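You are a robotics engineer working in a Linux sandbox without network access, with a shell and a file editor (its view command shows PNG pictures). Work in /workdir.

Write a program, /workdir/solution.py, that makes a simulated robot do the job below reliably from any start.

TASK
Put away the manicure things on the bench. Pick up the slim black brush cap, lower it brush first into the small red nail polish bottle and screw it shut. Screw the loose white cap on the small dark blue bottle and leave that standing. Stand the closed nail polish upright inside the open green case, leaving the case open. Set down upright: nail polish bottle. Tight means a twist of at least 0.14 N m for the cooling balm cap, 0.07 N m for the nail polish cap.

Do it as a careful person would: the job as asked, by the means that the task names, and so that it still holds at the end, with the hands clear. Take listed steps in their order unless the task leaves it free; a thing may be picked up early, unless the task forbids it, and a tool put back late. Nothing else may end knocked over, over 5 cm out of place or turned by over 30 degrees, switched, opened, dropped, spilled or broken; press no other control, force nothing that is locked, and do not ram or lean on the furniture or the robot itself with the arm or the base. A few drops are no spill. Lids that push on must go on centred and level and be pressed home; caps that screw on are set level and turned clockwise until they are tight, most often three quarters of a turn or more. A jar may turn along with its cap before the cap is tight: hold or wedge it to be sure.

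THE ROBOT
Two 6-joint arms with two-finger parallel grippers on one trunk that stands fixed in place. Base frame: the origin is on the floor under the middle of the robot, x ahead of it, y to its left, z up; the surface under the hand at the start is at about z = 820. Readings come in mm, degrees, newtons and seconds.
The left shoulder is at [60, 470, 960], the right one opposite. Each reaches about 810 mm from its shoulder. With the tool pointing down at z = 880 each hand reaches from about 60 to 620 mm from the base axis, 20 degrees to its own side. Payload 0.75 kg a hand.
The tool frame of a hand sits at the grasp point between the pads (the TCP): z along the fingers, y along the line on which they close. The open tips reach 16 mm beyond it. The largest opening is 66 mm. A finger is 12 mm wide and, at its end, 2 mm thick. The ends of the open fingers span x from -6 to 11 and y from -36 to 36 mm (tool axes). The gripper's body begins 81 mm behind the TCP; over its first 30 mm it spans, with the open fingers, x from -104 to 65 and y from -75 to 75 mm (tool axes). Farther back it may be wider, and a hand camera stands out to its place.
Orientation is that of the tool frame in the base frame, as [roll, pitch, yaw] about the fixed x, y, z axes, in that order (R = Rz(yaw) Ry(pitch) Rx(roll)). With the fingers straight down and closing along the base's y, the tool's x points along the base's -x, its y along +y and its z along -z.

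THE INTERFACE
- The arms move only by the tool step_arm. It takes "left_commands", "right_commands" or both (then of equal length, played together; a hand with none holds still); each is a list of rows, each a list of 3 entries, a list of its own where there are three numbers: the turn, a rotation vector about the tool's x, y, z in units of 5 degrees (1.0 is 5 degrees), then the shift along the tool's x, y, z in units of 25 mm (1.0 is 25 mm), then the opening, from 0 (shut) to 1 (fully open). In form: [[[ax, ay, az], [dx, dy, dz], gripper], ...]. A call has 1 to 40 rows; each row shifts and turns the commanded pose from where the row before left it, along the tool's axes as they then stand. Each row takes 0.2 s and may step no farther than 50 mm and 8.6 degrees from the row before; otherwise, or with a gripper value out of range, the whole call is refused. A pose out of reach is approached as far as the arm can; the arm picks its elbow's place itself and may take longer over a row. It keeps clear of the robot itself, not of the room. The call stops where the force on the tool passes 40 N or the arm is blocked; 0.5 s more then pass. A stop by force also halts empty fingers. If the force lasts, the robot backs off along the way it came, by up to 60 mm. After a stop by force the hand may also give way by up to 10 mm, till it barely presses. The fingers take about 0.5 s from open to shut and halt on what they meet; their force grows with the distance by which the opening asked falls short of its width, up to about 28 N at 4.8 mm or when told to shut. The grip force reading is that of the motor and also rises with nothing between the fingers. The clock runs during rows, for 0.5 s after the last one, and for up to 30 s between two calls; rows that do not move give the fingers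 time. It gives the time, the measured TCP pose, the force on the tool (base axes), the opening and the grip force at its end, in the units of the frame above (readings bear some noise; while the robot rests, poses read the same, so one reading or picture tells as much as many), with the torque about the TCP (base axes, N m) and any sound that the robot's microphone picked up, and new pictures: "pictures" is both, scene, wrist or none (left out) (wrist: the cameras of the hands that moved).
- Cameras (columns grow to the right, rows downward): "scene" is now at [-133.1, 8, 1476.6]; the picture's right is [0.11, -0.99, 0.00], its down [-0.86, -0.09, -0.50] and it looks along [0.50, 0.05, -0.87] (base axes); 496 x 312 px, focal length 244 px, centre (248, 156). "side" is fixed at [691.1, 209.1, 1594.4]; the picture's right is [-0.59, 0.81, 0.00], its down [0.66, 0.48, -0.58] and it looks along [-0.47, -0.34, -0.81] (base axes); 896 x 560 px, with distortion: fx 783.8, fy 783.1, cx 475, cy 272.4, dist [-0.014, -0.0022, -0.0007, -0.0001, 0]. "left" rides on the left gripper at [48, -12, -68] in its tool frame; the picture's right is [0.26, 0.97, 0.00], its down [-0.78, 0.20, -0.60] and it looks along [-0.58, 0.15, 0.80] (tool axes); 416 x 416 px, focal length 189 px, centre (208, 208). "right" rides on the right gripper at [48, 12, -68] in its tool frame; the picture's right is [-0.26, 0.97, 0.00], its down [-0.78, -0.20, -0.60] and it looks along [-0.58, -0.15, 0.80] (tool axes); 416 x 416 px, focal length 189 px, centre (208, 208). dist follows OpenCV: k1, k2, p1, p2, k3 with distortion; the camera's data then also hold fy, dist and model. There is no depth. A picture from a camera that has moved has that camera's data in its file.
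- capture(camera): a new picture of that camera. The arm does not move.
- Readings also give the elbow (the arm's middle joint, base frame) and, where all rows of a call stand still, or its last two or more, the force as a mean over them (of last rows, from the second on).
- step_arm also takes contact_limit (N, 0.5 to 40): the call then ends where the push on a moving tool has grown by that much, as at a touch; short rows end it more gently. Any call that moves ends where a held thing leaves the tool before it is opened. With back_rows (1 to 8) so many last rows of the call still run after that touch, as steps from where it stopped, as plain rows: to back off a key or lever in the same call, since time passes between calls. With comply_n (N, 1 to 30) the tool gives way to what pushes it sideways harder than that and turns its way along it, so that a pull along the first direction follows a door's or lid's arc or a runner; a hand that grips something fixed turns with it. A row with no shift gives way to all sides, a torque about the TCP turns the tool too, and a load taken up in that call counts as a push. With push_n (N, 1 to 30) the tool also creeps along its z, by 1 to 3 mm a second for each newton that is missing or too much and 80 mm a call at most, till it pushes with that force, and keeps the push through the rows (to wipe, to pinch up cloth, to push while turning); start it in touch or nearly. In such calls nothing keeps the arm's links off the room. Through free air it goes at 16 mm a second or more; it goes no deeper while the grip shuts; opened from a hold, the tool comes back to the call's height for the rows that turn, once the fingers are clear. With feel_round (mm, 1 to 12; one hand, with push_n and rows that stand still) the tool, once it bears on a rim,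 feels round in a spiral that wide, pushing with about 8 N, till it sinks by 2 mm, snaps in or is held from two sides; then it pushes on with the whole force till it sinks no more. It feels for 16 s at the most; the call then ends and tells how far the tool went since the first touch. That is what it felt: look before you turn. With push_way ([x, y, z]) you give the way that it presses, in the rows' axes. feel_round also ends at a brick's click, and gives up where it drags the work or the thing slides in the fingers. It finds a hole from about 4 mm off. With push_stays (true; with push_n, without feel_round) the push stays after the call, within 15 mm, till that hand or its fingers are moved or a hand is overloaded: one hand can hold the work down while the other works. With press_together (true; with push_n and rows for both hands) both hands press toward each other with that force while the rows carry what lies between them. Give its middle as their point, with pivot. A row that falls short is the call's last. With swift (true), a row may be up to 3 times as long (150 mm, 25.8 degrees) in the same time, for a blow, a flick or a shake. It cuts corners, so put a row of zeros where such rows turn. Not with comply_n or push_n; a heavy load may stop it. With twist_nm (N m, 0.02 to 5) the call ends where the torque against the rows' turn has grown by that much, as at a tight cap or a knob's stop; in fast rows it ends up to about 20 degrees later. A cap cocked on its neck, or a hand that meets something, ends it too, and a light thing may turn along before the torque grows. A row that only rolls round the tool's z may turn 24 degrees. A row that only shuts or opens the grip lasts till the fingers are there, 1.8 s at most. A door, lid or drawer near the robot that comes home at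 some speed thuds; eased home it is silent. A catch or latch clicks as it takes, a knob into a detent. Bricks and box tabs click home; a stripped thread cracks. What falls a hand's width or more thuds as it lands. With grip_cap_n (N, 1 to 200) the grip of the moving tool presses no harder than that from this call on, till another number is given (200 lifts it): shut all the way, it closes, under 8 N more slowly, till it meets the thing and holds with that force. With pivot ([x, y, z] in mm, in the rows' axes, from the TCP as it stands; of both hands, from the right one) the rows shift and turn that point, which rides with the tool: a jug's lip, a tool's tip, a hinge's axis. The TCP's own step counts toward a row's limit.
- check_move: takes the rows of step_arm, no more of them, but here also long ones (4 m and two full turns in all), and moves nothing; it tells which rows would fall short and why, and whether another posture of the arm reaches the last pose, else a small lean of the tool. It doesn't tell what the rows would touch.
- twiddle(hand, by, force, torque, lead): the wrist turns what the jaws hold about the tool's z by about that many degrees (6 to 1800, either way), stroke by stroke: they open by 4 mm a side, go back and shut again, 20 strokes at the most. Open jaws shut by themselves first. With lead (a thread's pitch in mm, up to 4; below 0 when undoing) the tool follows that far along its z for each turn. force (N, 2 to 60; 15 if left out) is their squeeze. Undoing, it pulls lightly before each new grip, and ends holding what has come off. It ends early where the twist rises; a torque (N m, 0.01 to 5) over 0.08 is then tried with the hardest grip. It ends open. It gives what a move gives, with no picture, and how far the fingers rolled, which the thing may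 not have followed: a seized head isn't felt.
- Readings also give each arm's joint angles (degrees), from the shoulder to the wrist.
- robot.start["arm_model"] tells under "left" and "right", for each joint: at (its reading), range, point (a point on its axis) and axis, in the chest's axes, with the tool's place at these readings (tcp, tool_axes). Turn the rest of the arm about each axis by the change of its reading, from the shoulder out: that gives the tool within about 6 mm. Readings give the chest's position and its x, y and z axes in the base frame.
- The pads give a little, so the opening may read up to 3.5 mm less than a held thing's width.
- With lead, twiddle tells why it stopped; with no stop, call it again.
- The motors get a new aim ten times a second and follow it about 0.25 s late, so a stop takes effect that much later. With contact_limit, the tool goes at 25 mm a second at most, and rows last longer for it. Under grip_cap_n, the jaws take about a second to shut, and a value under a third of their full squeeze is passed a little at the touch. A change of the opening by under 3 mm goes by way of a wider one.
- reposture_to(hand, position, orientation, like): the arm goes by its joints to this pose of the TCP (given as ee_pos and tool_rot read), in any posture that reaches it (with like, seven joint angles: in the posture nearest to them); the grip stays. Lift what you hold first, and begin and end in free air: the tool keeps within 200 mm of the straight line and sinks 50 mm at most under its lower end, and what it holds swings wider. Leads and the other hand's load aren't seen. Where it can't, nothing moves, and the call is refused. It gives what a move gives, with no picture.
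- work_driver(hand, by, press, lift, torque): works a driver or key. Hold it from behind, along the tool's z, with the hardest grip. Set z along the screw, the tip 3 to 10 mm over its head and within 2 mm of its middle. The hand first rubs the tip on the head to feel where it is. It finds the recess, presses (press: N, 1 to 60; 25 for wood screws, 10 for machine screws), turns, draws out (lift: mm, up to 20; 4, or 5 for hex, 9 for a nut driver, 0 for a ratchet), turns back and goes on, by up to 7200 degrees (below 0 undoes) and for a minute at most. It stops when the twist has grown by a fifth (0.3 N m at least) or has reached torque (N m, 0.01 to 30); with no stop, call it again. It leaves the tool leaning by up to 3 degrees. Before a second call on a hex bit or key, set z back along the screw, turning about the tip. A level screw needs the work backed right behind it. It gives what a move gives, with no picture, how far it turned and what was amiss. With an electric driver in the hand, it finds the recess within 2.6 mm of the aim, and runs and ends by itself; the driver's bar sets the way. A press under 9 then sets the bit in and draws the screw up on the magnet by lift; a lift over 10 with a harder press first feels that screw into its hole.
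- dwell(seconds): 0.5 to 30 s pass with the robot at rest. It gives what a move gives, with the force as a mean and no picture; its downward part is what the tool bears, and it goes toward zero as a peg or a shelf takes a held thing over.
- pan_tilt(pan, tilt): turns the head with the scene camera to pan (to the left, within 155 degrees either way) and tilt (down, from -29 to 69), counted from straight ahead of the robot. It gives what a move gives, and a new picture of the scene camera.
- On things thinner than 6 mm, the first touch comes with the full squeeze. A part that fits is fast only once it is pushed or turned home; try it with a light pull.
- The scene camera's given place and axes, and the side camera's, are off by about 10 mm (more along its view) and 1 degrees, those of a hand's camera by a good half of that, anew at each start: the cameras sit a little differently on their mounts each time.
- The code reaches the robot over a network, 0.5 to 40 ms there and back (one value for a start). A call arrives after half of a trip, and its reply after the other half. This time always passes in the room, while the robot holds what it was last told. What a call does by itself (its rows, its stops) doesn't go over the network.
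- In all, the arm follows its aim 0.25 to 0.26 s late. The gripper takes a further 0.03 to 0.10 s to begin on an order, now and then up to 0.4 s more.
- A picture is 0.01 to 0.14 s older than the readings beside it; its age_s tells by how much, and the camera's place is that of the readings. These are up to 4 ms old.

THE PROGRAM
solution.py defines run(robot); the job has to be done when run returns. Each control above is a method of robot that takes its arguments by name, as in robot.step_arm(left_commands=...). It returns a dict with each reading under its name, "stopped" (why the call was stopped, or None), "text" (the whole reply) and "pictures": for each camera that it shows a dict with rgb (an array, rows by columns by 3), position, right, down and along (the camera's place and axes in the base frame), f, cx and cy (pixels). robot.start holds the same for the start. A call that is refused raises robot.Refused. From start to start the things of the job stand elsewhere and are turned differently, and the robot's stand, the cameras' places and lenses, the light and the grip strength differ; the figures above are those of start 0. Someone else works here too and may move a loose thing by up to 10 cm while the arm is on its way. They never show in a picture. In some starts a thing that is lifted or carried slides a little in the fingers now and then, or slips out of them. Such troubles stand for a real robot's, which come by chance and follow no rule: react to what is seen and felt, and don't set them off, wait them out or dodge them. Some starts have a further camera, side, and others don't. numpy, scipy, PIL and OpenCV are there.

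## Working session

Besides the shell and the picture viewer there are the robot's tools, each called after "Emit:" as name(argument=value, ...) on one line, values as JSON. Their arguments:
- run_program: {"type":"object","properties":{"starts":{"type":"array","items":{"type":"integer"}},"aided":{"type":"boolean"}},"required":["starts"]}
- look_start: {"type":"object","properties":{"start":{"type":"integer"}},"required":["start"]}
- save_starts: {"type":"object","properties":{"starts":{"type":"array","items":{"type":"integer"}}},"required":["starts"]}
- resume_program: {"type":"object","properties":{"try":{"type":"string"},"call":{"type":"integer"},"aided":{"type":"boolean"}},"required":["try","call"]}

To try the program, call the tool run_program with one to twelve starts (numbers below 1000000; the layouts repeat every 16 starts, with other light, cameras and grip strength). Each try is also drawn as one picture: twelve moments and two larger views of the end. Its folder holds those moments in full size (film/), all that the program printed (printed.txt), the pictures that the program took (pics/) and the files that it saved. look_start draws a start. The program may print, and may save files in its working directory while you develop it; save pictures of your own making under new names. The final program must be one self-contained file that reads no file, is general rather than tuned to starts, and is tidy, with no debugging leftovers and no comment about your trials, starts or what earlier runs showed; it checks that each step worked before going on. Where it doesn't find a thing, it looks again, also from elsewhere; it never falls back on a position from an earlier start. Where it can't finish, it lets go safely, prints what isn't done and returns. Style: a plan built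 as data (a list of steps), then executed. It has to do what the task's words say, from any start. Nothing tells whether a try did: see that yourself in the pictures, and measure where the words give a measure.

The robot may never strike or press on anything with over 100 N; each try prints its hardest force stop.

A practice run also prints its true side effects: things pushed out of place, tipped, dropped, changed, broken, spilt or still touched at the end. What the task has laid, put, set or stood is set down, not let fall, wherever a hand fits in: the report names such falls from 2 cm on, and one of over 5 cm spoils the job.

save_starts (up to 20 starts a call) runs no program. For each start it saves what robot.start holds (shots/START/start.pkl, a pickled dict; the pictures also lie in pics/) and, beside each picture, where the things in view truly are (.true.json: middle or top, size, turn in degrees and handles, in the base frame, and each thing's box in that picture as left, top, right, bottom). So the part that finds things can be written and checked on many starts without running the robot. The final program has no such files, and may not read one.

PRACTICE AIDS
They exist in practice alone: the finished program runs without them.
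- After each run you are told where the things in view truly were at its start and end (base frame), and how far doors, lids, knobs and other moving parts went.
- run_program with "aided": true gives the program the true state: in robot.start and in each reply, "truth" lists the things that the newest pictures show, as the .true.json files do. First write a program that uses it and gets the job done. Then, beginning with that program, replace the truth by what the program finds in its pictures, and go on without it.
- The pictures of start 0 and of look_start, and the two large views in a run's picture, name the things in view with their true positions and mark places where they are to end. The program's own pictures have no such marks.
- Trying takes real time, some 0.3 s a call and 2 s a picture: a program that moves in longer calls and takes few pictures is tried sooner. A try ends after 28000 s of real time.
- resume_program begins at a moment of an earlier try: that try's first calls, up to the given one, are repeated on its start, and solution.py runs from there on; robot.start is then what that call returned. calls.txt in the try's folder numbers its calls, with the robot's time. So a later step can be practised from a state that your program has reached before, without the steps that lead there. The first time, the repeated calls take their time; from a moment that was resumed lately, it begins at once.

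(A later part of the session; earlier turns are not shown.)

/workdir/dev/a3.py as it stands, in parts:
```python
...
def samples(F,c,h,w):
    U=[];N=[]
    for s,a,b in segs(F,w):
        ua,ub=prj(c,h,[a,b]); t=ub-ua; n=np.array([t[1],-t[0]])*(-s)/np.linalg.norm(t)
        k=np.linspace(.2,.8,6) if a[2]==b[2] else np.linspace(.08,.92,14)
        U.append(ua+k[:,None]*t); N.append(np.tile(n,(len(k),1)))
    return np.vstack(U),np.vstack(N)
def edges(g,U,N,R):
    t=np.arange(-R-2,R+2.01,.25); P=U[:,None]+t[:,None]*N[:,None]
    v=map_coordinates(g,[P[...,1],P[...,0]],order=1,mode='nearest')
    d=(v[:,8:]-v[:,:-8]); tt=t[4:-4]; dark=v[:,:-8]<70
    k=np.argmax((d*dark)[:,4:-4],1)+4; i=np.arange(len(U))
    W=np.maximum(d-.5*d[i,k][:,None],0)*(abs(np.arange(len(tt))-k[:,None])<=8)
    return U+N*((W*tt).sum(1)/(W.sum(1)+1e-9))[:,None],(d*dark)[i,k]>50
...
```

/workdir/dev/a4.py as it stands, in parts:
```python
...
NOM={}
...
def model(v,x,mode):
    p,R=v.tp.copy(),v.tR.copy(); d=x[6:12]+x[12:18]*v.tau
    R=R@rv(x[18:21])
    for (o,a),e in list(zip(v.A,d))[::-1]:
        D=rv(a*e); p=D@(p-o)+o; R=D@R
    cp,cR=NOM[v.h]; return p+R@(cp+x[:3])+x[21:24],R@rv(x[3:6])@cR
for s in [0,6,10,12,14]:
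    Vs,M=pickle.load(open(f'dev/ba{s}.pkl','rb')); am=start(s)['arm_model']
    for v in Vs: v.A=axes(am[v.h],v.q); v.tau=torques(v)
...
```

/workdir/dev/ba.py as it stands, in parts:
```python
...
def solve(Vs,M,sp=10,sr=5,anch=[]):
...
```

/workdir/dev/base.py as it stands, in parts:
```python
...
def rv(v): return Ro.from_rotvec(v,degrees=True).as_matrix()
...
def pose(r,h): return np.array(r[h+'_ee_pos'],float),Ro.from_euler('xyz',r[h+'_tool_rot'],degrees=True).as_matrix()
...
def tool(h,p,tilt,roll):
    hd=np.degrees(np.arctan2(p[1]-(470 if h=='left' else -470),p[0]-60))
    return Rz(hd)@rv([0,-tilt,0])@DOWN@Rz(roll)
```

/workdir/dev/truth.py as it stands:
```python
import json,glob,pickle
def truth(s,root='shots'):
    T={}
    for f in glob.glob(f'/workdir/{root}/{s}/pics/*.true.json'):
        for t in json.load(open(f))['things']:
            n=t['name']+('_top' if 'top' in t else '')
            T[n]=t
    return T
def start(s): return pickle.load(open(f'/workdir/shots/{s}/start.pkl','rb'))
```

```bash
cd /workdir
cat >> dev/a4.py <<'E'
    for h,k in(('left',0),('right',24)): x=S.x[k:]; HE[s,h]=(NOM[h][0]+x[:3],rv(x[3:6])@NOM[h][1])
pickle.dump(HE,open('dev/he4.pkl','wb'))
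E
sed -i 's/^NOM={}/NOM={}; HE={}/' dev/a4.py; python3 dev/a4.py >/dev/null
cat > dev/a5.py <<'E'
exec(open('dev/a3.py').read().split('G=[]')[0])
HE=pickle.load(open('dev/he4.pkl','rb'))
# F: B x0 (far corner), yB0, yB1 ; C x at z=-20, y ; A x,y at 16 ; A x,y at -8 ; ztip ; bias
F0=np.array([-5.5,0,0,-14,0,4.5,1.5,10,9,16,0.])
def segs(F,w):
    out=[]
    for s in(-1,1):
        y=lambda t:s*(w/2+t); z=F[9]
        out+=[(s,[F[7],y(F[8]),z-24],[F[5],y(F[6]),z]),(s,[4.5,y(F[2]),z],[F[0],y(F[1]),z]),(s,[F[0],y(F[1]),z],[F[3],y(F[4]),z-36])]
    return out
def prj(c,h,P):
    p,R=HE[h]; Z=rv([0,0,c[5]]); q=(np.array(P)-Z@(p+c[:3]))@(Z@rv([c[3],c[4],0])@R); return q[...,:2]/q[...,2:]*188.9+207.5
G=[]
for s in [0,6,10,12,14]:
    Vs,M=pickle.load(open(f'dev/ba{s}.pkl','rb'))
    for h in('left','right'): G.append((s,(s,h),[(v.rgb.mean(2),v.w) for v in Vs if v.h==h and v.tag=='roll' and v.w>30]))
F=F0.copy(); C=np.zeros((len(G),6)); n=len(F)
for R in(9,6,4,3,2,2,2):
    obs=[[ (w,)+edges(g,*samples(F,C[k],h,w),R) for g,w in ims] for k,(s,h,ims) in enumerate(G)]
    def res(x):
        Fx=x[:n]; r=[(Fx-F0)/np.array([3,2,2,5,2,3,3,5,5,3,.01])]
        for k,(s,h,ims) in enumerate(G):
            c=x[n+6*k:n+6+6*k]; r.append(c/np.array([.3,.3,1.5,.1,.1,.6])*4)
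            for w,E,ok in obs[k]:
                U,N=samples(Fx,c,h,w); r.append((((E-U)*N).sum(1)-Fx[10])*ok/.5)
        return np.concatenate(r)
    x=np.r_[F,C.ravel()]
    for it in range(2):
        r=res(x); J=np.zeros((len(r),len(x))); own=np.concatenate([np.full(n,-1)]+[np.full(6+68*len(G[k][2]),k) for k in range(len(G))])
        pri=np.concatenate([np.ones(n)]+[np.r_[np.ones(6),np.zeros(68*len(G[k][2]))] for k in range(len(G))])>0
        for j in range(n): e=x.copy(); e[j]+=1e-4; J[:,j]=(res(e)-r)/1e-4
        for j in range(6):
            e=x.copy(); e[n+j::6]+=1e-4; d=(res(e)-r)/1e-4; m=own>=0; J[np.where(m)[0],n+6*own[m]+j]=d[m]
        w=1/(1+(r/(R/2))**2); w[pri]=1; x=x-np.linalg.solve(J.T@(J*w[:,None]),J.T@(w*r))
    F=x[:n]; C=x[n:].reshape(-1,6); r=res(x); print(R,F,'med',np.median(abs(r))*.5)
print(C)
for k in (1,4):
  for w,E,ok in obs[k][:4]:
    U,N=samples(F,C[k],G[k][1],w); e=((E-U)*N).sum(1); print(w,[round(float(np.median(x)),2) for x in np.split(e,[14,20,34,48,54])],ok.mean())
E
python3 dev/a5.py
```

```text
9 [ -2.2    0.36  -0.3  -14.66   3.58   8.05   2.61  13.13  12.12  15.01  -0.  ] med 0.09744390824925515
6 [ -1.74   0.15   0.17 -14.62   3.68   8.08   2.02  13.01  12.27  15.57  -0.  ] med 0.0875795004115492
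4 [ -1.71   0.13   0.17 -14.54   3.64   8.1    1.97  13.02  12.27  15.54  -0.  ] med 0.09065726161146094
3 [ -1.71   0.13   0.17 -14.53   3.64   8.1    1.98  13.02  12.27  15.53  -0.  ] med 0.0909402871782348
2 [ -1.71   0.14   0.17 -14.52   3.63   8.09   1.98  13.02  12.26  15.54  -0.  ] med 0.0904158485178115
2 [ -1.71   0.14   0.17 -14.51   3.63   8.09   1.98  13.02  12.27  15.54  -0.  ] med 0.09020157363910859
2 [ -1.72   0.14   0.17 -14.51   3.63   8.09   1.98  13.02  12.26  15.54  -0.  ] med 0.09043793864562816
[[ 0.2  -0.   -1.07  0.    0.02 -0.79]
 [ 0.01 -0.02 -0.52  0.    0.   -0.08]
 [ 0.06  0.1   1.26 -0.01  0.01 -0.15]
 [-0.08 -0.09  0.83  0.01 -0.01  0.44]
 [ 0.01  0.03  0.04 -0.01 -0.   -0.37]
 [-0.09 -0.09 -0.08  0.   -0.01  0.57]
 [-0.17  0.13 -0.73 -0.02 -0.02 -0.43]
 [-0.24 -0.05 -0.12  0.01 -0.03 -0.83]
 [ 0.18 -0.1   0.74  0.01  0.02 -0.  ]
 [ 0.11 -0.12 -0.36  0.02  0.01 -0.  ]]
66.1 [-0.08, 0.02, -0.05, -0.02, 0.04, 0.23] 0.7647058823529411
49.9 [-0.07, -0.15, -0.17, 0.04, -0.22, -0.15] 0.8529411764705882
32.8 [0.05, 0.04, -0.19, 0.09, -0.21, -0.22] 0.9411764705882353
66.1 [-0.19, 0.01, -0.0, 0.05, 0.1, 0.23] 0.8970588235294118
65.9 [0.21, -0.29, 0.1, -0.08, -0.19, -0.13] 0.8676470588235294
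50.0 [-0.03, -0.01, 0.11, -0.12, 0.07, 0.02] 0.9411764705882353
32.9 [-0.53, -0.51, -0.49, -0.57, 0.08, 0.03] 0.39705882352941174
66.0 [0.2, -0.08, 0.17, -0.15, 0.11, -0.05] 0.8382352941176471
```

```bash
cd /workdir; mkdir -p src; cat > src/a_geom.py <<'E'
import itertools

import cv2
import numpy as np
from scipy.ndimage import map_coordinates
from scipy.spatial.transform import Rotation

HANDS = ("left", "right")
UP = np.array([0.0, 0.0, 1.0])
DOWN = np.diag([-1.0, 1.0, -1.0])


class Trouble(Exception):
    """A step did not work out."""


# ------------------------------------------------------------------ geometry

def turn(vector):
    """Rotation matrix of a rotation vector in degrees."""
    return cv2.Rodrigues(np.radians(np.asarray(vector, float)))[0]


def turn_of(matrix):
    return Rotation.from_matrix(matrix).as_rotvec(degrees=True)


def yaw(angle):
    return turn([0, 0, angle])


def norm(vector):
    return float(np.linalg.norm(vector))


def unit(vector):
    return np.asarray(vector, float) / (norm(vector) + 1e-12)


def wrap(angle, period=360.0):
    return (angle + period / 2) % period - period / 2


def bearing(vector):
    return float(np.degrees(np.arctan2(vector[1], vector[0])))


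def angle_between(a, b):
    return float(np.degrees(np.arctan2(norm(np.cross(a, b)), np.dot(a, b))))


def swing(a, b):
    """The shortest rotation that takes direction a to direction b."""
    return turn(unit(np.cross(a, b)) * angle_between(a, b))


class Pose:
    """A rigid transform: place p in mm and axes R."""

    def __init__(self, p=(0, 0, 0), R=None):
        self.p = np.array(p, float)
        self.R = np.eye(3) if R is None else np.array(R, float)

    def __matmul__(self, other):
        return Pose(self.p + self.R @ other.p, self.R @ other.R)

    def __call__(self, points):
        return np.asarray(points, float) @ self.R.T + self.p

    def inverse(self):
        return Pose(-self.R.T @ self.p, self.R.T)

    def shifted(self, shift):
        return Pose(self.p + shift, self.R)

    def toward(self, other, part):
        return Pose(self.p + part * (other.p - self.p),
                    self.R @ turn(part * turn_of(self.R.T @ other.R)))


def least_squares(residuals, x, spread, rounds=4, scale=2.0, centre=None):
    """Robust Gauss-Newton fit with a Gaussian prior; gives the fit and its covariance."""
    x = np.array(x, float)
    spread = np.asarray(spread, float)
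    centre = x.copy() if centre is None else centre
    for _ in range(rounds):
        r = residuals(x)
        J = np.stack([(residuals(x + 1e-3 * e) - r) / 1e-3 for e in np.eye(len(x))], 1)
        w = 1 / (1 + (r / scale) ** 2)
        H = J.T @ (J * w[:, None]) + np.diag(spread ** -2)
        x = x - np.linalg.solve(H, J.T @ (w * r) + (x - centre) / spread ** 2)
    return x, np.linalg.inv(H)


# ---------------------------------------------------------------- kinematics

class Chain:
    """The six joints of one arm: waist, shoulder, elbow and a spherical wrist."""

    def __init__(self, model, chest):
        used = [j for j, axis in enumerate(model["axis"]) if norm(axis) > 0.5]
        self.used = used
        points = np.array(model["point"])[used] + chest
        self.limits = np.array(model["range"])[used]
        self.shoulder = points[1]
        self.upper = norm(points[2] - points[1])
        self.fore = norm(points[4] - points[2])
        self.hand = norm(np.array(model["tcp"]) + chest - points[4])
        self.sense = np.sign(model["axis"][used[0]][2])
        rise = (points[2] - points[1])[2] / self.upper
        ahead = np.cross(model["axis"][used[1]], UP) @ (points[2] - points[1])
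        self.crook = np.sign(ahead) * np.degrees(np.arccos(rise)) - model["at"][used[1]]

    def links(self, q):
        """The elbow's place, the wrist's place and the tool's pose at joint angles q."""
        s = self.sense
        R = yaw(s * q[0])
        elbow = self.shoulder + R @ turn([0, q[1] + self.crook, 0])[:, 2] * self.upper
        R = R @ turn([0, q[1] + q[2], 0])
        wrist = elbow + R[:, 2] * self.fore
        R = R @ yaw(s * q[3]) @ turn([0, q[4], 0]) @ yaw(s * q[5])
        return elbow, wrist, Pose(wrist + R[:, 2] * self.hand, R)

    def forward(self, q):
        return self.links(q)[2]

    def stretch(self, pose):
        """How far the wrist is from the arm's full stretch, in mm."""
        return self.upper + self.fore - norm(pose.p - pose.R[:, 2] * self.hand - self.shoulder)

    def inverse(self, pose):
        """Joint angles for a pose, elbow up and wrist bent down."""
        d = pose.p - pose.R[:, 2] * self.hand - self.shoulder
        a, b, c = self.upper, self.fore, min(norm(d), self.upper + self.fore - 0.01)
        heading = bearing(d)
        bend = np.degrees(np.arccos(np.clip((c * c - a * a - b * b) / (2 * a * b), -1, 1)))
        lean = angle_between(d, UP) - np.degrees(np.arcsin(b * np.sin(np.radians(bend)) / c))
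        W = (yaw(heading) @ turn([0, lean + bend, 0])).T @ pose.R
        s = self.sense
        return np.array([s * heading, lean - self.crook, bend + self.crook,
                         s * bearing(W[:, 2]), angle_between(W[:, 2], UP),
                         s * bearing([-W[2, 0], W[2, 1]])])
E
cat > dev/a6.py <<'E'
import sys,pickle; sys.path.insert(0,'/workdir/dev')
exec(open('src/a_geom.py').read())
from base import pose
np.set_printoptions(precision=2,suppress=True,linewidth=160)
for s in [0,6,10,12,14]:
    L=pickle.load(open(f'runs/003_start{s}/log.pkl','rb')); st=L[0]['r']
    for h in HANDS:
        c=Chain(st['arm_model'][h],np.array([0,0,960.]))
        Q=np.array([c.inverse(Pose(*pose(l['r'],h))) for l in L]); QC=np.array([c.inverse(Pose(*l['cmd'][h])) for l in L])
        QR=np.array([l['r'][h+'_joint angles'] for l in L])[:,c.used]
        if s==0: print(c.upper,c.fore,c.hand,c.crook,'ik err',(Q-QR).mean(0),(Q-QR).std(0))
        lag=(QC-Q)[1:]; dq=np.diff(Q,axis=0)
        o=[]
        for j in range(6):
            a=lag[dq[:,j]>1,j]; b=lag[dq[:,j]<-1,j]
            o.append('%5.2f/%5.2f(%.2f)'%((np.median(a)-np.median(b))/2,(np.median(a)+np.median(b))/2,np.r_[a-np.median(a),b-np.median(b)].std()))
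        print(s,h[0],' '.join(o))
E
python3 dev/a6.py
```

```text
305.8097774761297 300.0152996098699 199.81744168115074 11.233575409287088 ik err [ 0.01 -0.02  0.01 -0.01 -0.02  0.05] [0.04 0.04 0.05 0.07 0.06 0.07]
0 l  0.11/ 0.05(0.21)  0.72/ 0.08(0.22)  0.36/-0.25(0.16) -0.05/-0.27(0.24)  0.06/ 0.12(0.26)  0.11/ 0.19(0.31)
305.8859918335588 300.0572612019246 199.71306917675673 11.225374269929038 ik err [-0.   -0.01  0.02 -0.02 -0.04  0.05] [0.05 0.03 0.05 0.05 0.05 0.06]
0 r  0.12/ 0.05(0.15)  0.68/-0.13(0.22)  0.28/-0.21(0.24) -0.11/-0.32(0.58)  0.15/-0.03(0.26)  0.32/ 0.21(0.53)
6 l  0.12/ 0.07(0.11)  0.75/-0.10(0.24)  0.43/-0.17(0.23) -0.00/-0.34(0.19)  0.19/-0.01(0.20)  0.17/ 0.15(0.19)
6 r  0.08/ 0.09(0.08)  0.77/ 0.01(0.25)  0.42/-0.22(0.19)  0.00/-0.33(0.20)  0.16/ 0.07(0.25)  0.15/ 0.19(0.21)
10 l  0.12/ 0.06(0.20)  0.76/-0.11(0.32)  0.43/-0.23(0.27) -0.09/-0.24(0.16)  0.16/ 0.01(0.26)  0.25/ 0.22(0.31)
10 r  0.10/ 0.04(0.25)  0.70/ 0.14(0.23)  0.29/-0.18(0.33) -0.09/-0.17(0.37)  0.13/ 0.10(0.21)  0.21/ 0.26(0.36)
12 l  0.08/ 0.07(0.13)  0.79/-0.15(0.20)  0.35/-0.13(0.29) -0.03/-0.38(0.19)  0.15/ 0.14(0.24)  0.11/ 0.19(0.19)
12 r  0.10/ 0.15(0.18)  0.75/ 0.05(0.18)  0.48/-0.30(0.21)  0.05/-0.41(0.27)  0.28/ 0.18(0.28)  0.12/ 0.34(0.21)
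14 l  0.04/ 0.01(0.17)  0.87/-0.11(0.22)  0.27/-0.20(0.25) -0.00/ 0.02(0.20)  0.12/ 0.14(0.29)  0.33/ 0.07(0.28)
14 r  0.09/ 0.01(0.13)  0.85/-0.12(0.22)  0.36/-0.10(0.17)  0.04/-0.19(0.17)  0.26/-0.07(0.22)  0.28/ 0.14(0.30)
```

```bash
cd /workdir
cat > src/b_robot.py <<'E'


# ----------------------------------------------------------------- the robot

FULL_OPEN = 66.0
JOINT_LAG = np.array([0.10, 0.50, 0.36, 0.20, 0.25, 0.30])  # degrees lost to friction
JOINT_FINE = np.array([0.015, 0.03, 0.04, 0.08, 0.06, 0.3])  # degrees not worth a move


class Arm:
    """One arm with its calibration: joint offsets, sag and the hand camera's mount."""

    def __init__(self, hand, start):
        self.hand = hand
        self.side = 1.0 if hand == "left" else -1.0
        self.chain = Chain(start["arm_model"][hand], np.round(start["chest position"]))
        self.errors = np.zeros(len(CALIBRATION_SPREAD))
        self.read(start)
        self.aim = self.q.copy()
        self.grip = self.width
        picture = start["pictures"][hand]
        axes = np.c_[picture["right"], picture["down"], picture["along"]]
        camera = Pose(picture["position"], Rotation.from_matrix(axes).as_matrix())
        self.mount = self.chain.forward(self.q).inverse() @ camera

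    def read(self, reply):
        axes = Rotation.from_euler("xyz", reply[self.hand + "_tool_rot"], degrees=True)
        self.q = self.chain.inverse(Pose(reply[self.hand + "_ee_pos"], axes.as_matrix()))
        self.width = reply[self.hand + "_width"]
        self.force = np.array(reply.get(self.hand + "_mean force", reply[self.hand + "_force"]))
        self.moment = np.array(reply[self.hand + "_moment"])

    def offsets(self, q, errors=None):
        """What has to be added to the read joint angles q to get the true ones."""
        e = self.errors if errors is None else errors
        fore, hand = np.sin(np.radians([q[1] + q[2], q[1] + q[2] + q[4]]))
        bracket = np.radians(q[5])
        sag = [0, e[12] * np.sin(np.radians(q[1])), e[13] * (fore - 1),
               e[14] * np.sin(bracket), e[15] * hand + e[16] * np.cos(bracket), 0]
        return e[:6] + sag

    def tool_at(self, q, errors=None):
        return self.chain.forward(q + self.offsets(q, errors))

    def eye(self, errors=None):
        """The camera's pose in the tool frame."""
        e = self.errors if errors is None else errors
        return Pose(self.mount.p + e[6:9], turn(e[9:12]) @ self.mount.R)

    @property
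    def pose(self):
        return self.tool_at(self.q)

    def joints_for(self, pose):
        """The joint readings at which the tool truly has this pose."""
        q = self.chain.inverse(pose)
        q = q - self.offsets(q - self.errors[:6])
        q[5] = wrap(q[5])
        return q

    def reaches(self, pose, spare=8.0):
        q = self.joints_for(pose)
        low, high = self.chain.limits.T
        return (self.chain.stretch(pose) > spare and q[4] > 14 and abs(q[3]) < 75
                and bool(np.all((q > low + 6) & (q < high - 6))))

    def heading(self, place):
        return bearing(np.asarray(place)[:2] - self.chain.shoulder[:2])

    def facing(self, place, lean=0.0, roll=0.0, swerve=0.0):
        """A pose at a place, fingers down, leaning away from the shoulder and rolled clockwise."""
        return Pose(place, yaw(self.heading(place) + swerve) @ turn([0, -lean, 0]) @ DOWN @ yaw(roll))

    def path(self, q, speed):
        """Joint aims along a straight line from the present aim to q, one for each row."""
        plain = np.array([1, 1, 1, 1, 1, 0])
        a, b = self.chain.forward(self.aim * plain), self.chain.forward(q * plain)
        degrees = norm(turn_of(a.R.T @ b.R)) + abs(q[5] - self.aim[5])
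        rows = int(max(norm(b.p - a.p) / (0.2 * speed), degrees / 8.0)) + 1
        aims = []
        for part in np.arange(1, rows + 1) / rows:
            roll = self.chain.sense * (self.aim[5] + part * (q[5] - self.aim[5]))
            aim = self.chain.inverse(a.toward(b, part) @ Pose(R=yaw(roll)))
            aims.append(aim)
        return aims

    def rows(self, aims):
        rows, last = [], self.chain.forward(self.aim)
        for aim in aims:
            pose = self.chain.forward(aim)
            step = last.inverse() @ pose
            rows.append([list(turn_of(step.R) / 5), list(step.p / 25),
                         float(np.clip(self.grip / FULL_OPEN, 0, 1))])
            last = pose
        return rows


class Rig:
    """Both arms, moved in true coordinates."""

    def __init__(self, robot):
        self.robot = robot
        self.arms = {hand: Arm(hand, robot.start) for hand in HANDS}
        self.reply = robot.start

    def note(self, reply):
        self.reply = reply
        for arm in self.arms.values():
            arm.read(reply)
        return reply

    def play(self, paths, rest=0, **options):
        """Play joint aims for one or both arms; gives why it stopped, or None."""
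        length = max(len(aims) for aims in paths.values()) + rest
        paths = {arm: aims + [aims[-1]] * (length - len(aims)) for arm, aims in paths.items()}
        for first in range(0, length, 40):
            part = {arm: aims[first:first + 40] for arm, aims in paths.items()}
            commands = {arm.hand + "_commands": arm.rows(aims) for arm, aims in part.items()}
            stopped = self.note(self.robot.step_arm(**commands, **options))["stopped"]
            for arm, aims in part.items():
                arm.aim = arm.q.copy() if stopped else aims[-1]
            if stopped:
                return stopped
        return None

    def move(self, goals, speed=120.0, rest=1):
        """Move through free air to {arm: pose}, allowing for each joint's friction."""
        paths, before = {}, {}
        for arm, pose in goals.items():
            q = arm.joints_for(pose)
            way = q - arm.q
            before[arm] = arm.q
            paths[arm] = arm.path(q + JOINT_LAG * np.sign(way) * (abs(way) > JOINT_FINE), speed)
        stopped = self.play(paths, rest)
        if stopped:
            raise Trouble("the arm was stopped: " + stopped)
        for arm in goals:
            moved = arm.q - before[arm]
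            ran = abs(moved) > 0.4 * JOINT_LAG
            arm.aim = np.where(ran, arm.aim + 0.5 * (arm.q + JOINT_LAG * np.sign(moved) - arm.aim), arm.aim)

    def settle(self, arm, pose, within=0.5, point=(0, 0, 0), speed=120.0, tries=7):
        """Move until a point of the tool is within so many mm of where the pose puts it."""
        for _ in range(tries):
            self.move({arm: pose}, speed)
            off = norm(arm.pose(point) - pose(point))
            if off < within and angle_between(arm.pose.R[:, 2], pose.R[:, 2]) < 0.6:
                break
        return off

    def set_grip(self, arm, width, rest=1, **options):
        arm.grip = width
        return self.play({arm: [arm.aim]}, rest, **options)

    def look(self, arm):
        reply = self.robot.capture(camera=arm.hand)
        return View(arm, reply["pictures"][arm.hand])
E
cat > src/c_calib.py <<'E'


# --------------------------------------------------- pictures and calibration

# Joint offsets, camera place, camera turn and sag terms: how far each may be off.
CALIBRATION_SPREAD = np.array([1.2, 0.7, 0.7, 3, 2, 4] + [5] * 3 + [0.5] * 3 + [0.3, 0.2, 0.06, 0.2, 0.06])
BENCH_ABOUT = 820.0

# The straight edges of a finger's outline near its tip: x, y beyond the half opening, z.
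FINGER_EDGES = np.array([[[13.0, 12.26, -8.46], [8.09, 1.98, 15.54]],
                         [[6.5, 0.17, 15.54], [-1.72, 0.14, 15.54]],
                         [[-1.72, 0.14, 15.54], [-14.51, 3.63, -20.46]]])
FINGER_BODY = np.array([[8.1, 0, 15.6], [8.1, 2, 15.6], [-1.8, 0, 15.6], [-1.8, 2, 15.6],
                        [17.5, 21.5, -30], [17.5, 4.5, -30], [-18, 4.5, -30], [-18, 21.5, -30],
                        [22, 32, -50], [22, 6.5, -50], [-22, 6.5, -50], [-22, 32, -50]])


def finger(points, side, width):
    return (points + [0, width / 2, 0]) * [1, side, 1]


def sample(image, pixels):
    return map_coordinates(image, [pixels[..., 1], pixels[..., 0]], order=1, mode="nearest")


def find_edges(image, pixels, normals, reach, either_way=False):
    """Along each normal, the nearby place where the image rises most, and that rise."""
    t = np.arange(-reach - 2, reach + 2.01, 0.25)
    values = sample(image, pixels[:, None] + t[:, None] * normals[:, None])
    rise, t = values[:, 8:] - values[:, :-8], t[4:-4]
    rise = abs(rise) if either_way else rise
    best = np.argmax((rise * (1 - 0.3 * abs(t) / reach))[:, 4:-4], 1) + 4
    peak = rise[np.arange(len(pixels)), best]
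    weight = np.maximum(rise - 0.5 * peak[:, None], 0) * (abs(np.arange(len(t)) - best[:, None]) <= 7)
    offset = (weight * t).sum(1) / (weight.sum(1) + 1e-9)
    return pixels + normals * offset[:, None], peak


class View:
    """A picture of a hand camera, balanced so that the bench is white."""

    def __init__(self, arm, picture):
        self.arm, self.q, self.width = arm, arm.q.copy(), arm.width
        self.f = picture["f"]
        self.centre = np.array([picture["cx"], picture["cy"]]) - 0.5
        rgb = np.asarray(picture["rgb"], np.float32)
        self.size = np.array(rgb.shape[1::-1])
        upper = rgb[:rgb.shape[0] // 2].reshape(-1, 3)
        light = upper[upper.mean(1) >= np.percentile(upper.mean(1), 50)]
        self.rgb = rgb / np.median(light, 0)
        self.grey = self.rgb.mean(2)
        tint = cv2.blur(np.ptp(self.rgb, axis=2) / (self.grey + 1e-3), (3, 3))
        self.bench = (self.grey > 0.45) & (tint < 0.2)
        self.update()

    def update(self):
        self.tool = self.arm.tool_at(self.q)
        self.camera = self.tool @ self.arm.eye()

    def project(self, points, camera=None):
        camera = camera or self.camera
        local = (np.asarray(points) - camera.p) @ camera.R
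        return local[..., :2] / np.maximum(local[..., 2:], 1.0) * self.f + self.centre

    def on_level(self, pixels, z, camera=None):
        """Where the rays through these pixels meet the level z."""
        camera = camera or self.camera
        flat = (np.asarray(pixels) - self.centre) / self.f
        rays = np.concatenate([flat, np.ones(flat.shape[:-1] + (1,))], -1) @ camera.R.T
        return camera.p + rays * (z - camera.p[2]) / np.minimum(rays[..., 2:], -1e-3)

    def inside(self, pixels, margin=2):
        return np.all((pixels > margin) & (pixels < self.size - 1 - margin), -1)

    def fingers(self, grow=2):
        """Mask of what the hand's own fingers hide."""
        mask = np.zeros(self.grey.shape, np.uint8)
        for side in (-1, 1):
            pixels = self.project(finger(FINGER_BODY, side, self.width), self.arm.eye())
            cv2.fillConvexPoly(mask, cv2.convexHull(np.round(pixels).astype(np.int32)), 1)
        return cv2.dilate(mask, np.ones((2 * grow + 1,) * 2, np.uint8)) > 0

    def from_above(self, images, corner, shape, z, step=1.0):
        """Resample images on a level grid; the last result marks the cells that are seen well."""
        x, y = np.meshgrid(corner[0] + step * np.arange(shape[1]), corner[1] + step * np.arange(shape[0]))
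        pixels = self.project(np.stack([x, y, np.full_like(x, z)], -1)).astype(np.float32)
        steep = np.hypot(x - self.camera.p[0], y - self.camera.p[1]) < 1.5 * (self.camera.p[2] - z)
        maps = [cv2.remap(np.float32(image), pixels[..., 0], pixels[..., 1], cv2.INTER_LINEAR)
                for image in images]
        return maps + [steep & self.inside(pixels)]


class Grain:
    """The grain of the bench top as one view shows it, at 1 mm a cell."""

    SIZE = 420

    def __init__(self, view, z):
        self.view, self.z = view, z
        self.corner = np.round(view.on_level(view.centre * [1, 0.62], z)[:2]) - self.SIZE // 2
        clean = cv2.erode(np.uint8(view.bench), np.ones((7, 7), np.uint8))
        shade, clean, seen = view.from_above([np.log(view.rgb[..., 1:].mean(2) + 0.02), clean],
                                             self.corner, (self.SIZE,) * 2, z)
        self.valid = np.float32((clean > 0.99) & seen)
        fine, coarse = (cv2.GaussianBlur(shade * self.valid, (0, 0), s)
                        / (cv2.GaussianBlur(self.valid, (0, 0), s) + 1e-6) for s in (1.2, 4.0))
        self.image = np.clip((fine - coarse) * self.valid, -0.04, 0.04)

    def match(self, other, search, half=16):
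        """Pixels of the two views that show the same spots of the bench, or None."""
        dx, dy = (self.corner - other.corner).astype(int)
        wide, found = half + search, []
        for y, x in itertools.product(range(half, self.SIZE - half, 22), repeat=2):
            u, v = x + dx, y + dy
            if min(u, v) < wide or max(u, v) >= self.SIZE - wide:
                continue
            patch = np.s_[y - half:y + half + 1, x - half:x + half + 1]
            if (self.valid[patch].mean() < 0.9
                    or other.valid[v - half:v + half + 1, u - half:u + half + 1].mean() < 0.75):
                continue
            score = cv2.matchTemplate(other.image[v - wide:v + wide + 1, u - wide:u + wide + 1],
                                      self.image[patch], cv2.TM_CCOEFF_NORMED)
            _, best, _, (i, j) = cv2.minMaxLoc(score)
            if best < 0.6 or not (0 < i < 2 * search and 0 < j < 2 * search):
                continue
            s = score[j - 1:j + 2, i - 1:i + 2].astype(float)
            mixed = (s[2, 2] + s[0, 0] - s[0, 2] - s[2, 0]) / 4
            curve = [[s[1, 2] + s[1, 0] - 2 * best, mixed], [mixed, s[2, 1] + s[0, 1] - 2 * best]]
            if np.linalg.det(curve) > 1e-9:
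                fine = -np.linalg.solve(curve, [s[1, 2] - s[1, 0], s[2, 1] - s[0, 1]]) / 2
                found.append([x, y, x + i - search + fine[0], y + j - search + fine[1]])
        if len(found) < 8:
            return None
        found = np.array(found) + np.tile(self.corner, 2)
        _, good = cv2.findHomography(found[:, :2], found[:, 2:], cv2.RANSAC, 1.2)
        if good is None or good.sum() < 8:
            return None
        found = found[good.ravel() > 0]
        z = np.full(len(found), self.z)
        return self.view.project(np.c_[found[:, :2], z]), other.view.project(np.c_[found[:, 2:], z])


def finger_outline(view, eye):
    """Points on the fingers' straight edges (tool frame), their pixels and outward normals."""
    points, normals = [], []
    for side in (-1, 1):
        for a, b in finger(FINGER_EDGES, side, view.width):
            along = unit(np.diff(view.project([a, b], eye), axis=0)[0])
            parts = np.linspace(0.15, 0.85, 5 if a[2] == b[2] else 10)
            points += [a + part * (b - a) for part in parts]
            normals += [-side * np.array([along[1], -along[0]])] * len(parts)
    return np.array(points), view.project(points, eye), np.array(normals)


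class Calibration:
    """Fits both arms' errors and the bench's height to the bench's grain and the fingers' outlines."""

    def __init__(self, arms):
        self.arms = list(arms.values())
        self.z = BENCH_ABOUT
        self.views, self.matches, self.outlines = [], [], []

    def find_mount(self, arm, views):
        """Place the camera on its hand from pictures of the open, empty fingers."""
        def contrast(shift):
            eye = Pose(arm.mount.p + shift, arm.mount.R)
            total = 0.0
            for view, (points, _, normals) in zip(views, outlines):
                pixels = view.project(points, eye)
                total += np.sum(np.minimum(sample(view.grey, pixels + 3 * normals), 0.6)
                                - np.minimum(sample(view.grey, pixels - 3 * normals), 0.6))
            return total

        outlines = [finger_outline(view, arm.mount) for view in views]
        grid = itertools.product(np.arange(-15, 16, 2.0), np.arange(-14, 15, 2.0), range(-15, 16, 5))
        arm.errors[6:9] = max(grid, key=contrast)
        for reach in (5, 3, 2):
            edges = [self.finger_edges(view, reach) for view in views]
            arm.errors, _ = least_squares(
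                lambda e: np.concatenate([self.finger_misfit(edge, e) for edge in edges]),
                arm.errors, CALIBRATION_SPREAD, centre=np.zeros_like(arm.errors))
        self.outlines += edges

    @staticmethod
    def finger_edges(view, reach):
        points, pixels, normals = finger_outline(view, view.arm.eye())
        found, rise = find_edges(view.grey, pixels, normals, reach)
        good = (rise > 0.25) & (sample(view.grey, found - 2 * normals) < 0.4)
        return view, points[good], found[good], normals[good]

    @staticmethod
    def finger_misfit(edge, errors):
        view, points, found, normals = edge
        return np.sum((view.project(points, view.arm.eye(errors)) - found) * normals, 1) / 0.5

    def add(self, views, searches=(4,)):
        """Match new views with the nearest others and fit everything anew."""
        older, kept = list(self.views), list(self.matches)
        self.views += views
        for search in searches:
            for view in views:
                view.update()
            spots = np.array([v.on_level(v.centre * [1, 0.6], self.z) for v in self.views])
            pairs = set()
            for i in range(len(older), len(self.views)):
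                order = [j for j in np.argsort(np.linalg.norm(spots - spots[i], axis=1)) if j != i]
                across = [j for j in order if self.views[j].arm is not self.views[i].arm]
                pairs |= {(min(i, j), max(i, j)) for j in order[:4] + across[:1]}
            grains = {i: Grain(self.views[i], self.z) for i in set(itertools.chain(*pairs))}
            found = [(self.views[i], self.views[j], grains[i].match(grains[j], search)) for i, j in pairs]
            self.matches = kept + [match for match in found if match[2]]
            self.fit(scale=2.0 if search < 10 else 6.0, rounds=3 if search < 10 else 7)

    def fit(self, scale, rounds):
        n = len(CALIBRATION_SPREAD)

        def misfit(x):
            errors = {arm: x[k * n:(k + 1) * n] for k, arm in enumerate(self.arms)}
            eyes = {arm: arm.eye(e) for arm, e in errors.items()}
            cameras = {v: v.arm.tool_at(v.q, errors[v.arm]) @ eyes[v.arm] for v in self.views}
            parts = [(b.project(a.on_level(in_a, x[-1], cameras[a]), cameras[b]) - in_b).ravel() / 1.5
                     for a, b, (in_a, in_b) in self.matches]
            return np.concatenate(parts + [self.finger_misfit(e, errors[e[0].arm]) for e in self.outlines])

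        x = np.concatenate([arm.errors for arm in self.arms] + [[self.z]])
        x, _ = least_squares(misfit, x, np.r_[CALIBRATION_SPREAD, CALIBRATION_SPREAD, 3.0], rounds, scale,
                             centre=np.r_[np.zeros(2 * n), BENCH_ABOUT])
        for k, arm in enumerate(self.arms):
            arm.errors = x[k * n:(k + 1) * n]
        self.z = x[-1]
        self.error = 1.5 * float(np.median(abs(misfit(x))))
        for view in self.views:
            view.update()
E
cat > dev/lib.py <<'E'
import glob,pickle,sys,time,json
sys.path.insert(0,'/workdir/dev')
for _f in sorted(glob.glob('/workdir/src/*.py')): exec(compile(open(_f).read(),_f,'exec'))
np.set_printoptions(precision=2,suppress=True,linewidth=170)
def load003(s):
    L=pickle.load(open(f'/workdir/runs/003_start{s}/log.pkl','rb')); arms={h:Arm(h,L[0]['r']) for h in HANDS}; Vs=[]
    for l in L[1:]:
        for h in HANDS:
            if h in l['r']['pictures']:
                arms[h].read(l['r']); v=View(arms[h],l['r']['pictures'][h]); v.tag=l['tag']; Vs.append(v)
    return arms,Vs
E
cat > dev/a7.py <<'E'
exec(open('/workdir/dev/lib.py').read())
for s in [0,6,10,12,14]:
    arms,Vs=load003(s); C=Calibration(arms); t=time.time()
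    first=[v for v in Vs if v.tag!='misc']
    for a in arms.values(): C.find_mount(a,[v for v in first if v.arm is a and v.tag=='roll' and v.width>30])
    t1=time.time(); C.add(first,(28,4)); print(s,'t %.1f %.1f'%(t1-t,time.time()-t1),'err %.2f z %.1f'%(C.error,C.z),len(C.matches))
    misc=[v for v in Vs if v.tag=='misc']
    for v in misc: v.update()
    P=[(v.tool,C.z) for v in misc]; t=time.time()
    C.add(misc); print('   t %.1f err %.2f z %.1f'%(time.time()-t,C.error,C.z),'change',np.abs([np.r_[v.tool.p-p.p-[0,0,C.z-z],turn_of(v.tool.R@p.R.T)] for v,(p,z) in zip(misc,P)]).max(0))
    for a in arms.values(): print('    ',a.errors)
    pickle.dump(({h:a.errors for h,a in arms.items()},C.z),open(f'dev/cal{s}.pkl','wb'))
E
python3 dev/a7.py
```

```text
0 t 0.8 6.1 err 0.14 z 821.2 78
   t 5.0 err 0.14 z 821.2 change [0.36 0.34 0.35 0.05 0.06 0.05]
     [ 1.05  0.17 -0.27 -1.34 -1.41  6.   -9.78  0.07  6.16  0.13 -0.13 -0.98 -0.16 -0.2   0.05 -0.17  0.03]
     [-0.72 -0.04 -0.19  0.31  1.6   0.05 -1.91  0.19  7.42 -0.31  0.62  0.   -0.12 -0.1   0.   -0.1   0.03]
6 t 0.8 5.8 err 0.15 z 821.4 82
   t 4.3 err 0.15 z 821.2 change [0.9  0.58 0.43 0.06 0.08 0.08]
     [ 0.15  0.28 -0.42 -0.74  1.08 -2.74  3.    1.48  6.18 -0.74  0.19 -0.06  0.25  0.29  0.06 -0.05  0.05]
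     [-1.6  -0.4   0.08  4.96  0.44  5.43 -9.95  1.19  2.81 -0.1  -0.43  0.5   0.24 -0.19  0.04 -0.04  0.04]
10 t 0.7 5.3 err 0.16 z 821.3 83
   t 4.3 err 0.14 z 821.2 change [0.8  0.6  0.59 0.06 0.09 0.1 ]
     [-0.03 -0.   -0.17 -0.46  1.43  1.92 -4.76  2.75  5.63 -0.28 -0.32 -0.57  0.04 -0.08  0.02 -0.13  0.  ]
     [-0.23 -0.   -0.15  1.38  0.61  1.2   4.08 -6.11 -1.26 -0.09  0.28  0.63  0.11  0.28  0.06 -0.07  0.06]
12 t 0.7 4.6 err 0.14 z 821.1 76
   t 4.4 err 0.13 z 820.5 change [0.64 0.59 0.31 0.06 0.06 0.06]
     [  0.23   0.22  -0.51  -1.02  -0.08   1.22  -2.9    0.23 -12.55   0.58   0.29  -0.37  -0.12  -0.24   0.07   0.04   0.09]
     [ 0.67 -0.01  0.19 -1.48 -2.04  0.99 -6.4   6.   -0.76 -0.17 -0.46 -0.85  0.05 -0.38  0.07 -0.13  0.02]
14 t 0.8 6.0 err 0.18 z 821.4 77
   t 4.7 err 0.16 z 821.2 change [0.83 0.45 0.46 0.04 0.07 0.07]
     [ 0.56  0.12  0.18 -3.1   1.28 -0.74 -3.14  1.51  6.79  0.38  0.77 -0.07  0.11  0.02  0.02 -0.21 -0.02]
     [-1.07 -0.24 -0.27  4.43 -0.04  2.02  1.33  4.48  2.35  0.07  0.25 -0.06 -0.05 -0.38  0.04 -0.11  0.04]
```

```bash
cd /workdir
cat >> dev/lib.py <<'E'
from truth import truth
def calibrated(s):
    arms,Vs=load003(s); E,z=pickle.load(open(f'/workdir/dev/cal{s}.pkl','rb'))
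    for h in HANDS: arms[h].errors=E[h]
    for v in Vs: v.update()
    return arms,Vs,z
def crop(v,P,half=24,out=240,marks=()):
    c=v.project(P); k=out/(2*half); M=np.array([[k,0,out/2-k*c[0]],[0,k,out/2-k*c[1]]])
    im=cv2.warpAffine(np.uint8(np.clip(v.rgb*215,0,255)),M,(out,out),flags=cv2.INTER_CUBIC)
    for pts,col in marks:
        for u in np.atleast_2d(pts): cv2.circle(im,tuple(np.round((M@[*u,1])*4).astype(int)),4,col,-1,cv2.LINE_AA,2)
    return im
def sheet(ims,n,name='/workdir/v/a.png'):
    ims=ims+[ims[0]*0]*(-len(ims)%n); cv2.imwrite(name,np.vstack([np.hstack(ims[i:i+n]) for i in range(0,len(ims),n)])[...,::-1])
E
cat > dev/a8.py <<'E'
exec(open('/workdir/dev/lib.py').read())
ims=[]
D={s:calibrated(s) for s in (0,6,10,12,14)}
for n,half in [('nail polish bottle',26),('cooling balm bottle',42),('travel soap case',95)]:
    c=[]
    for s,(arms,Vs,z) in D.items():
        P=np.array(truth(s)[n]['centre'])+[0,0,25*(half>50)]
        for v in Vs:
            u=v.project(P); d=(P-v.camera.p)@v.camera.R[:,2]
            if v.inside(u,half*189/d*.8) and d>0 and not v.fingers(int(half*100/d))[int(u[1]),int(u[0])]: c.append((d,v,P,angle_between(v.camera.p-P,UP)))
    c.sort(key=lambda x:x[0])
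    pick=[]
    for lo,hi in[(0,15),(15,30),(30,42),(42,55),(55,80)]: pick+=[x for x in c if lo<=x[3]<hi][:1]
    pick+=c[2:7-len(pick)+1]
    ims+=[crop(v,P,half*189/d,260) for d,v,P,a in pick[:6]]
sheet(ims,6)
E
python3 dev/a8.py
```

```text
(no output)
```

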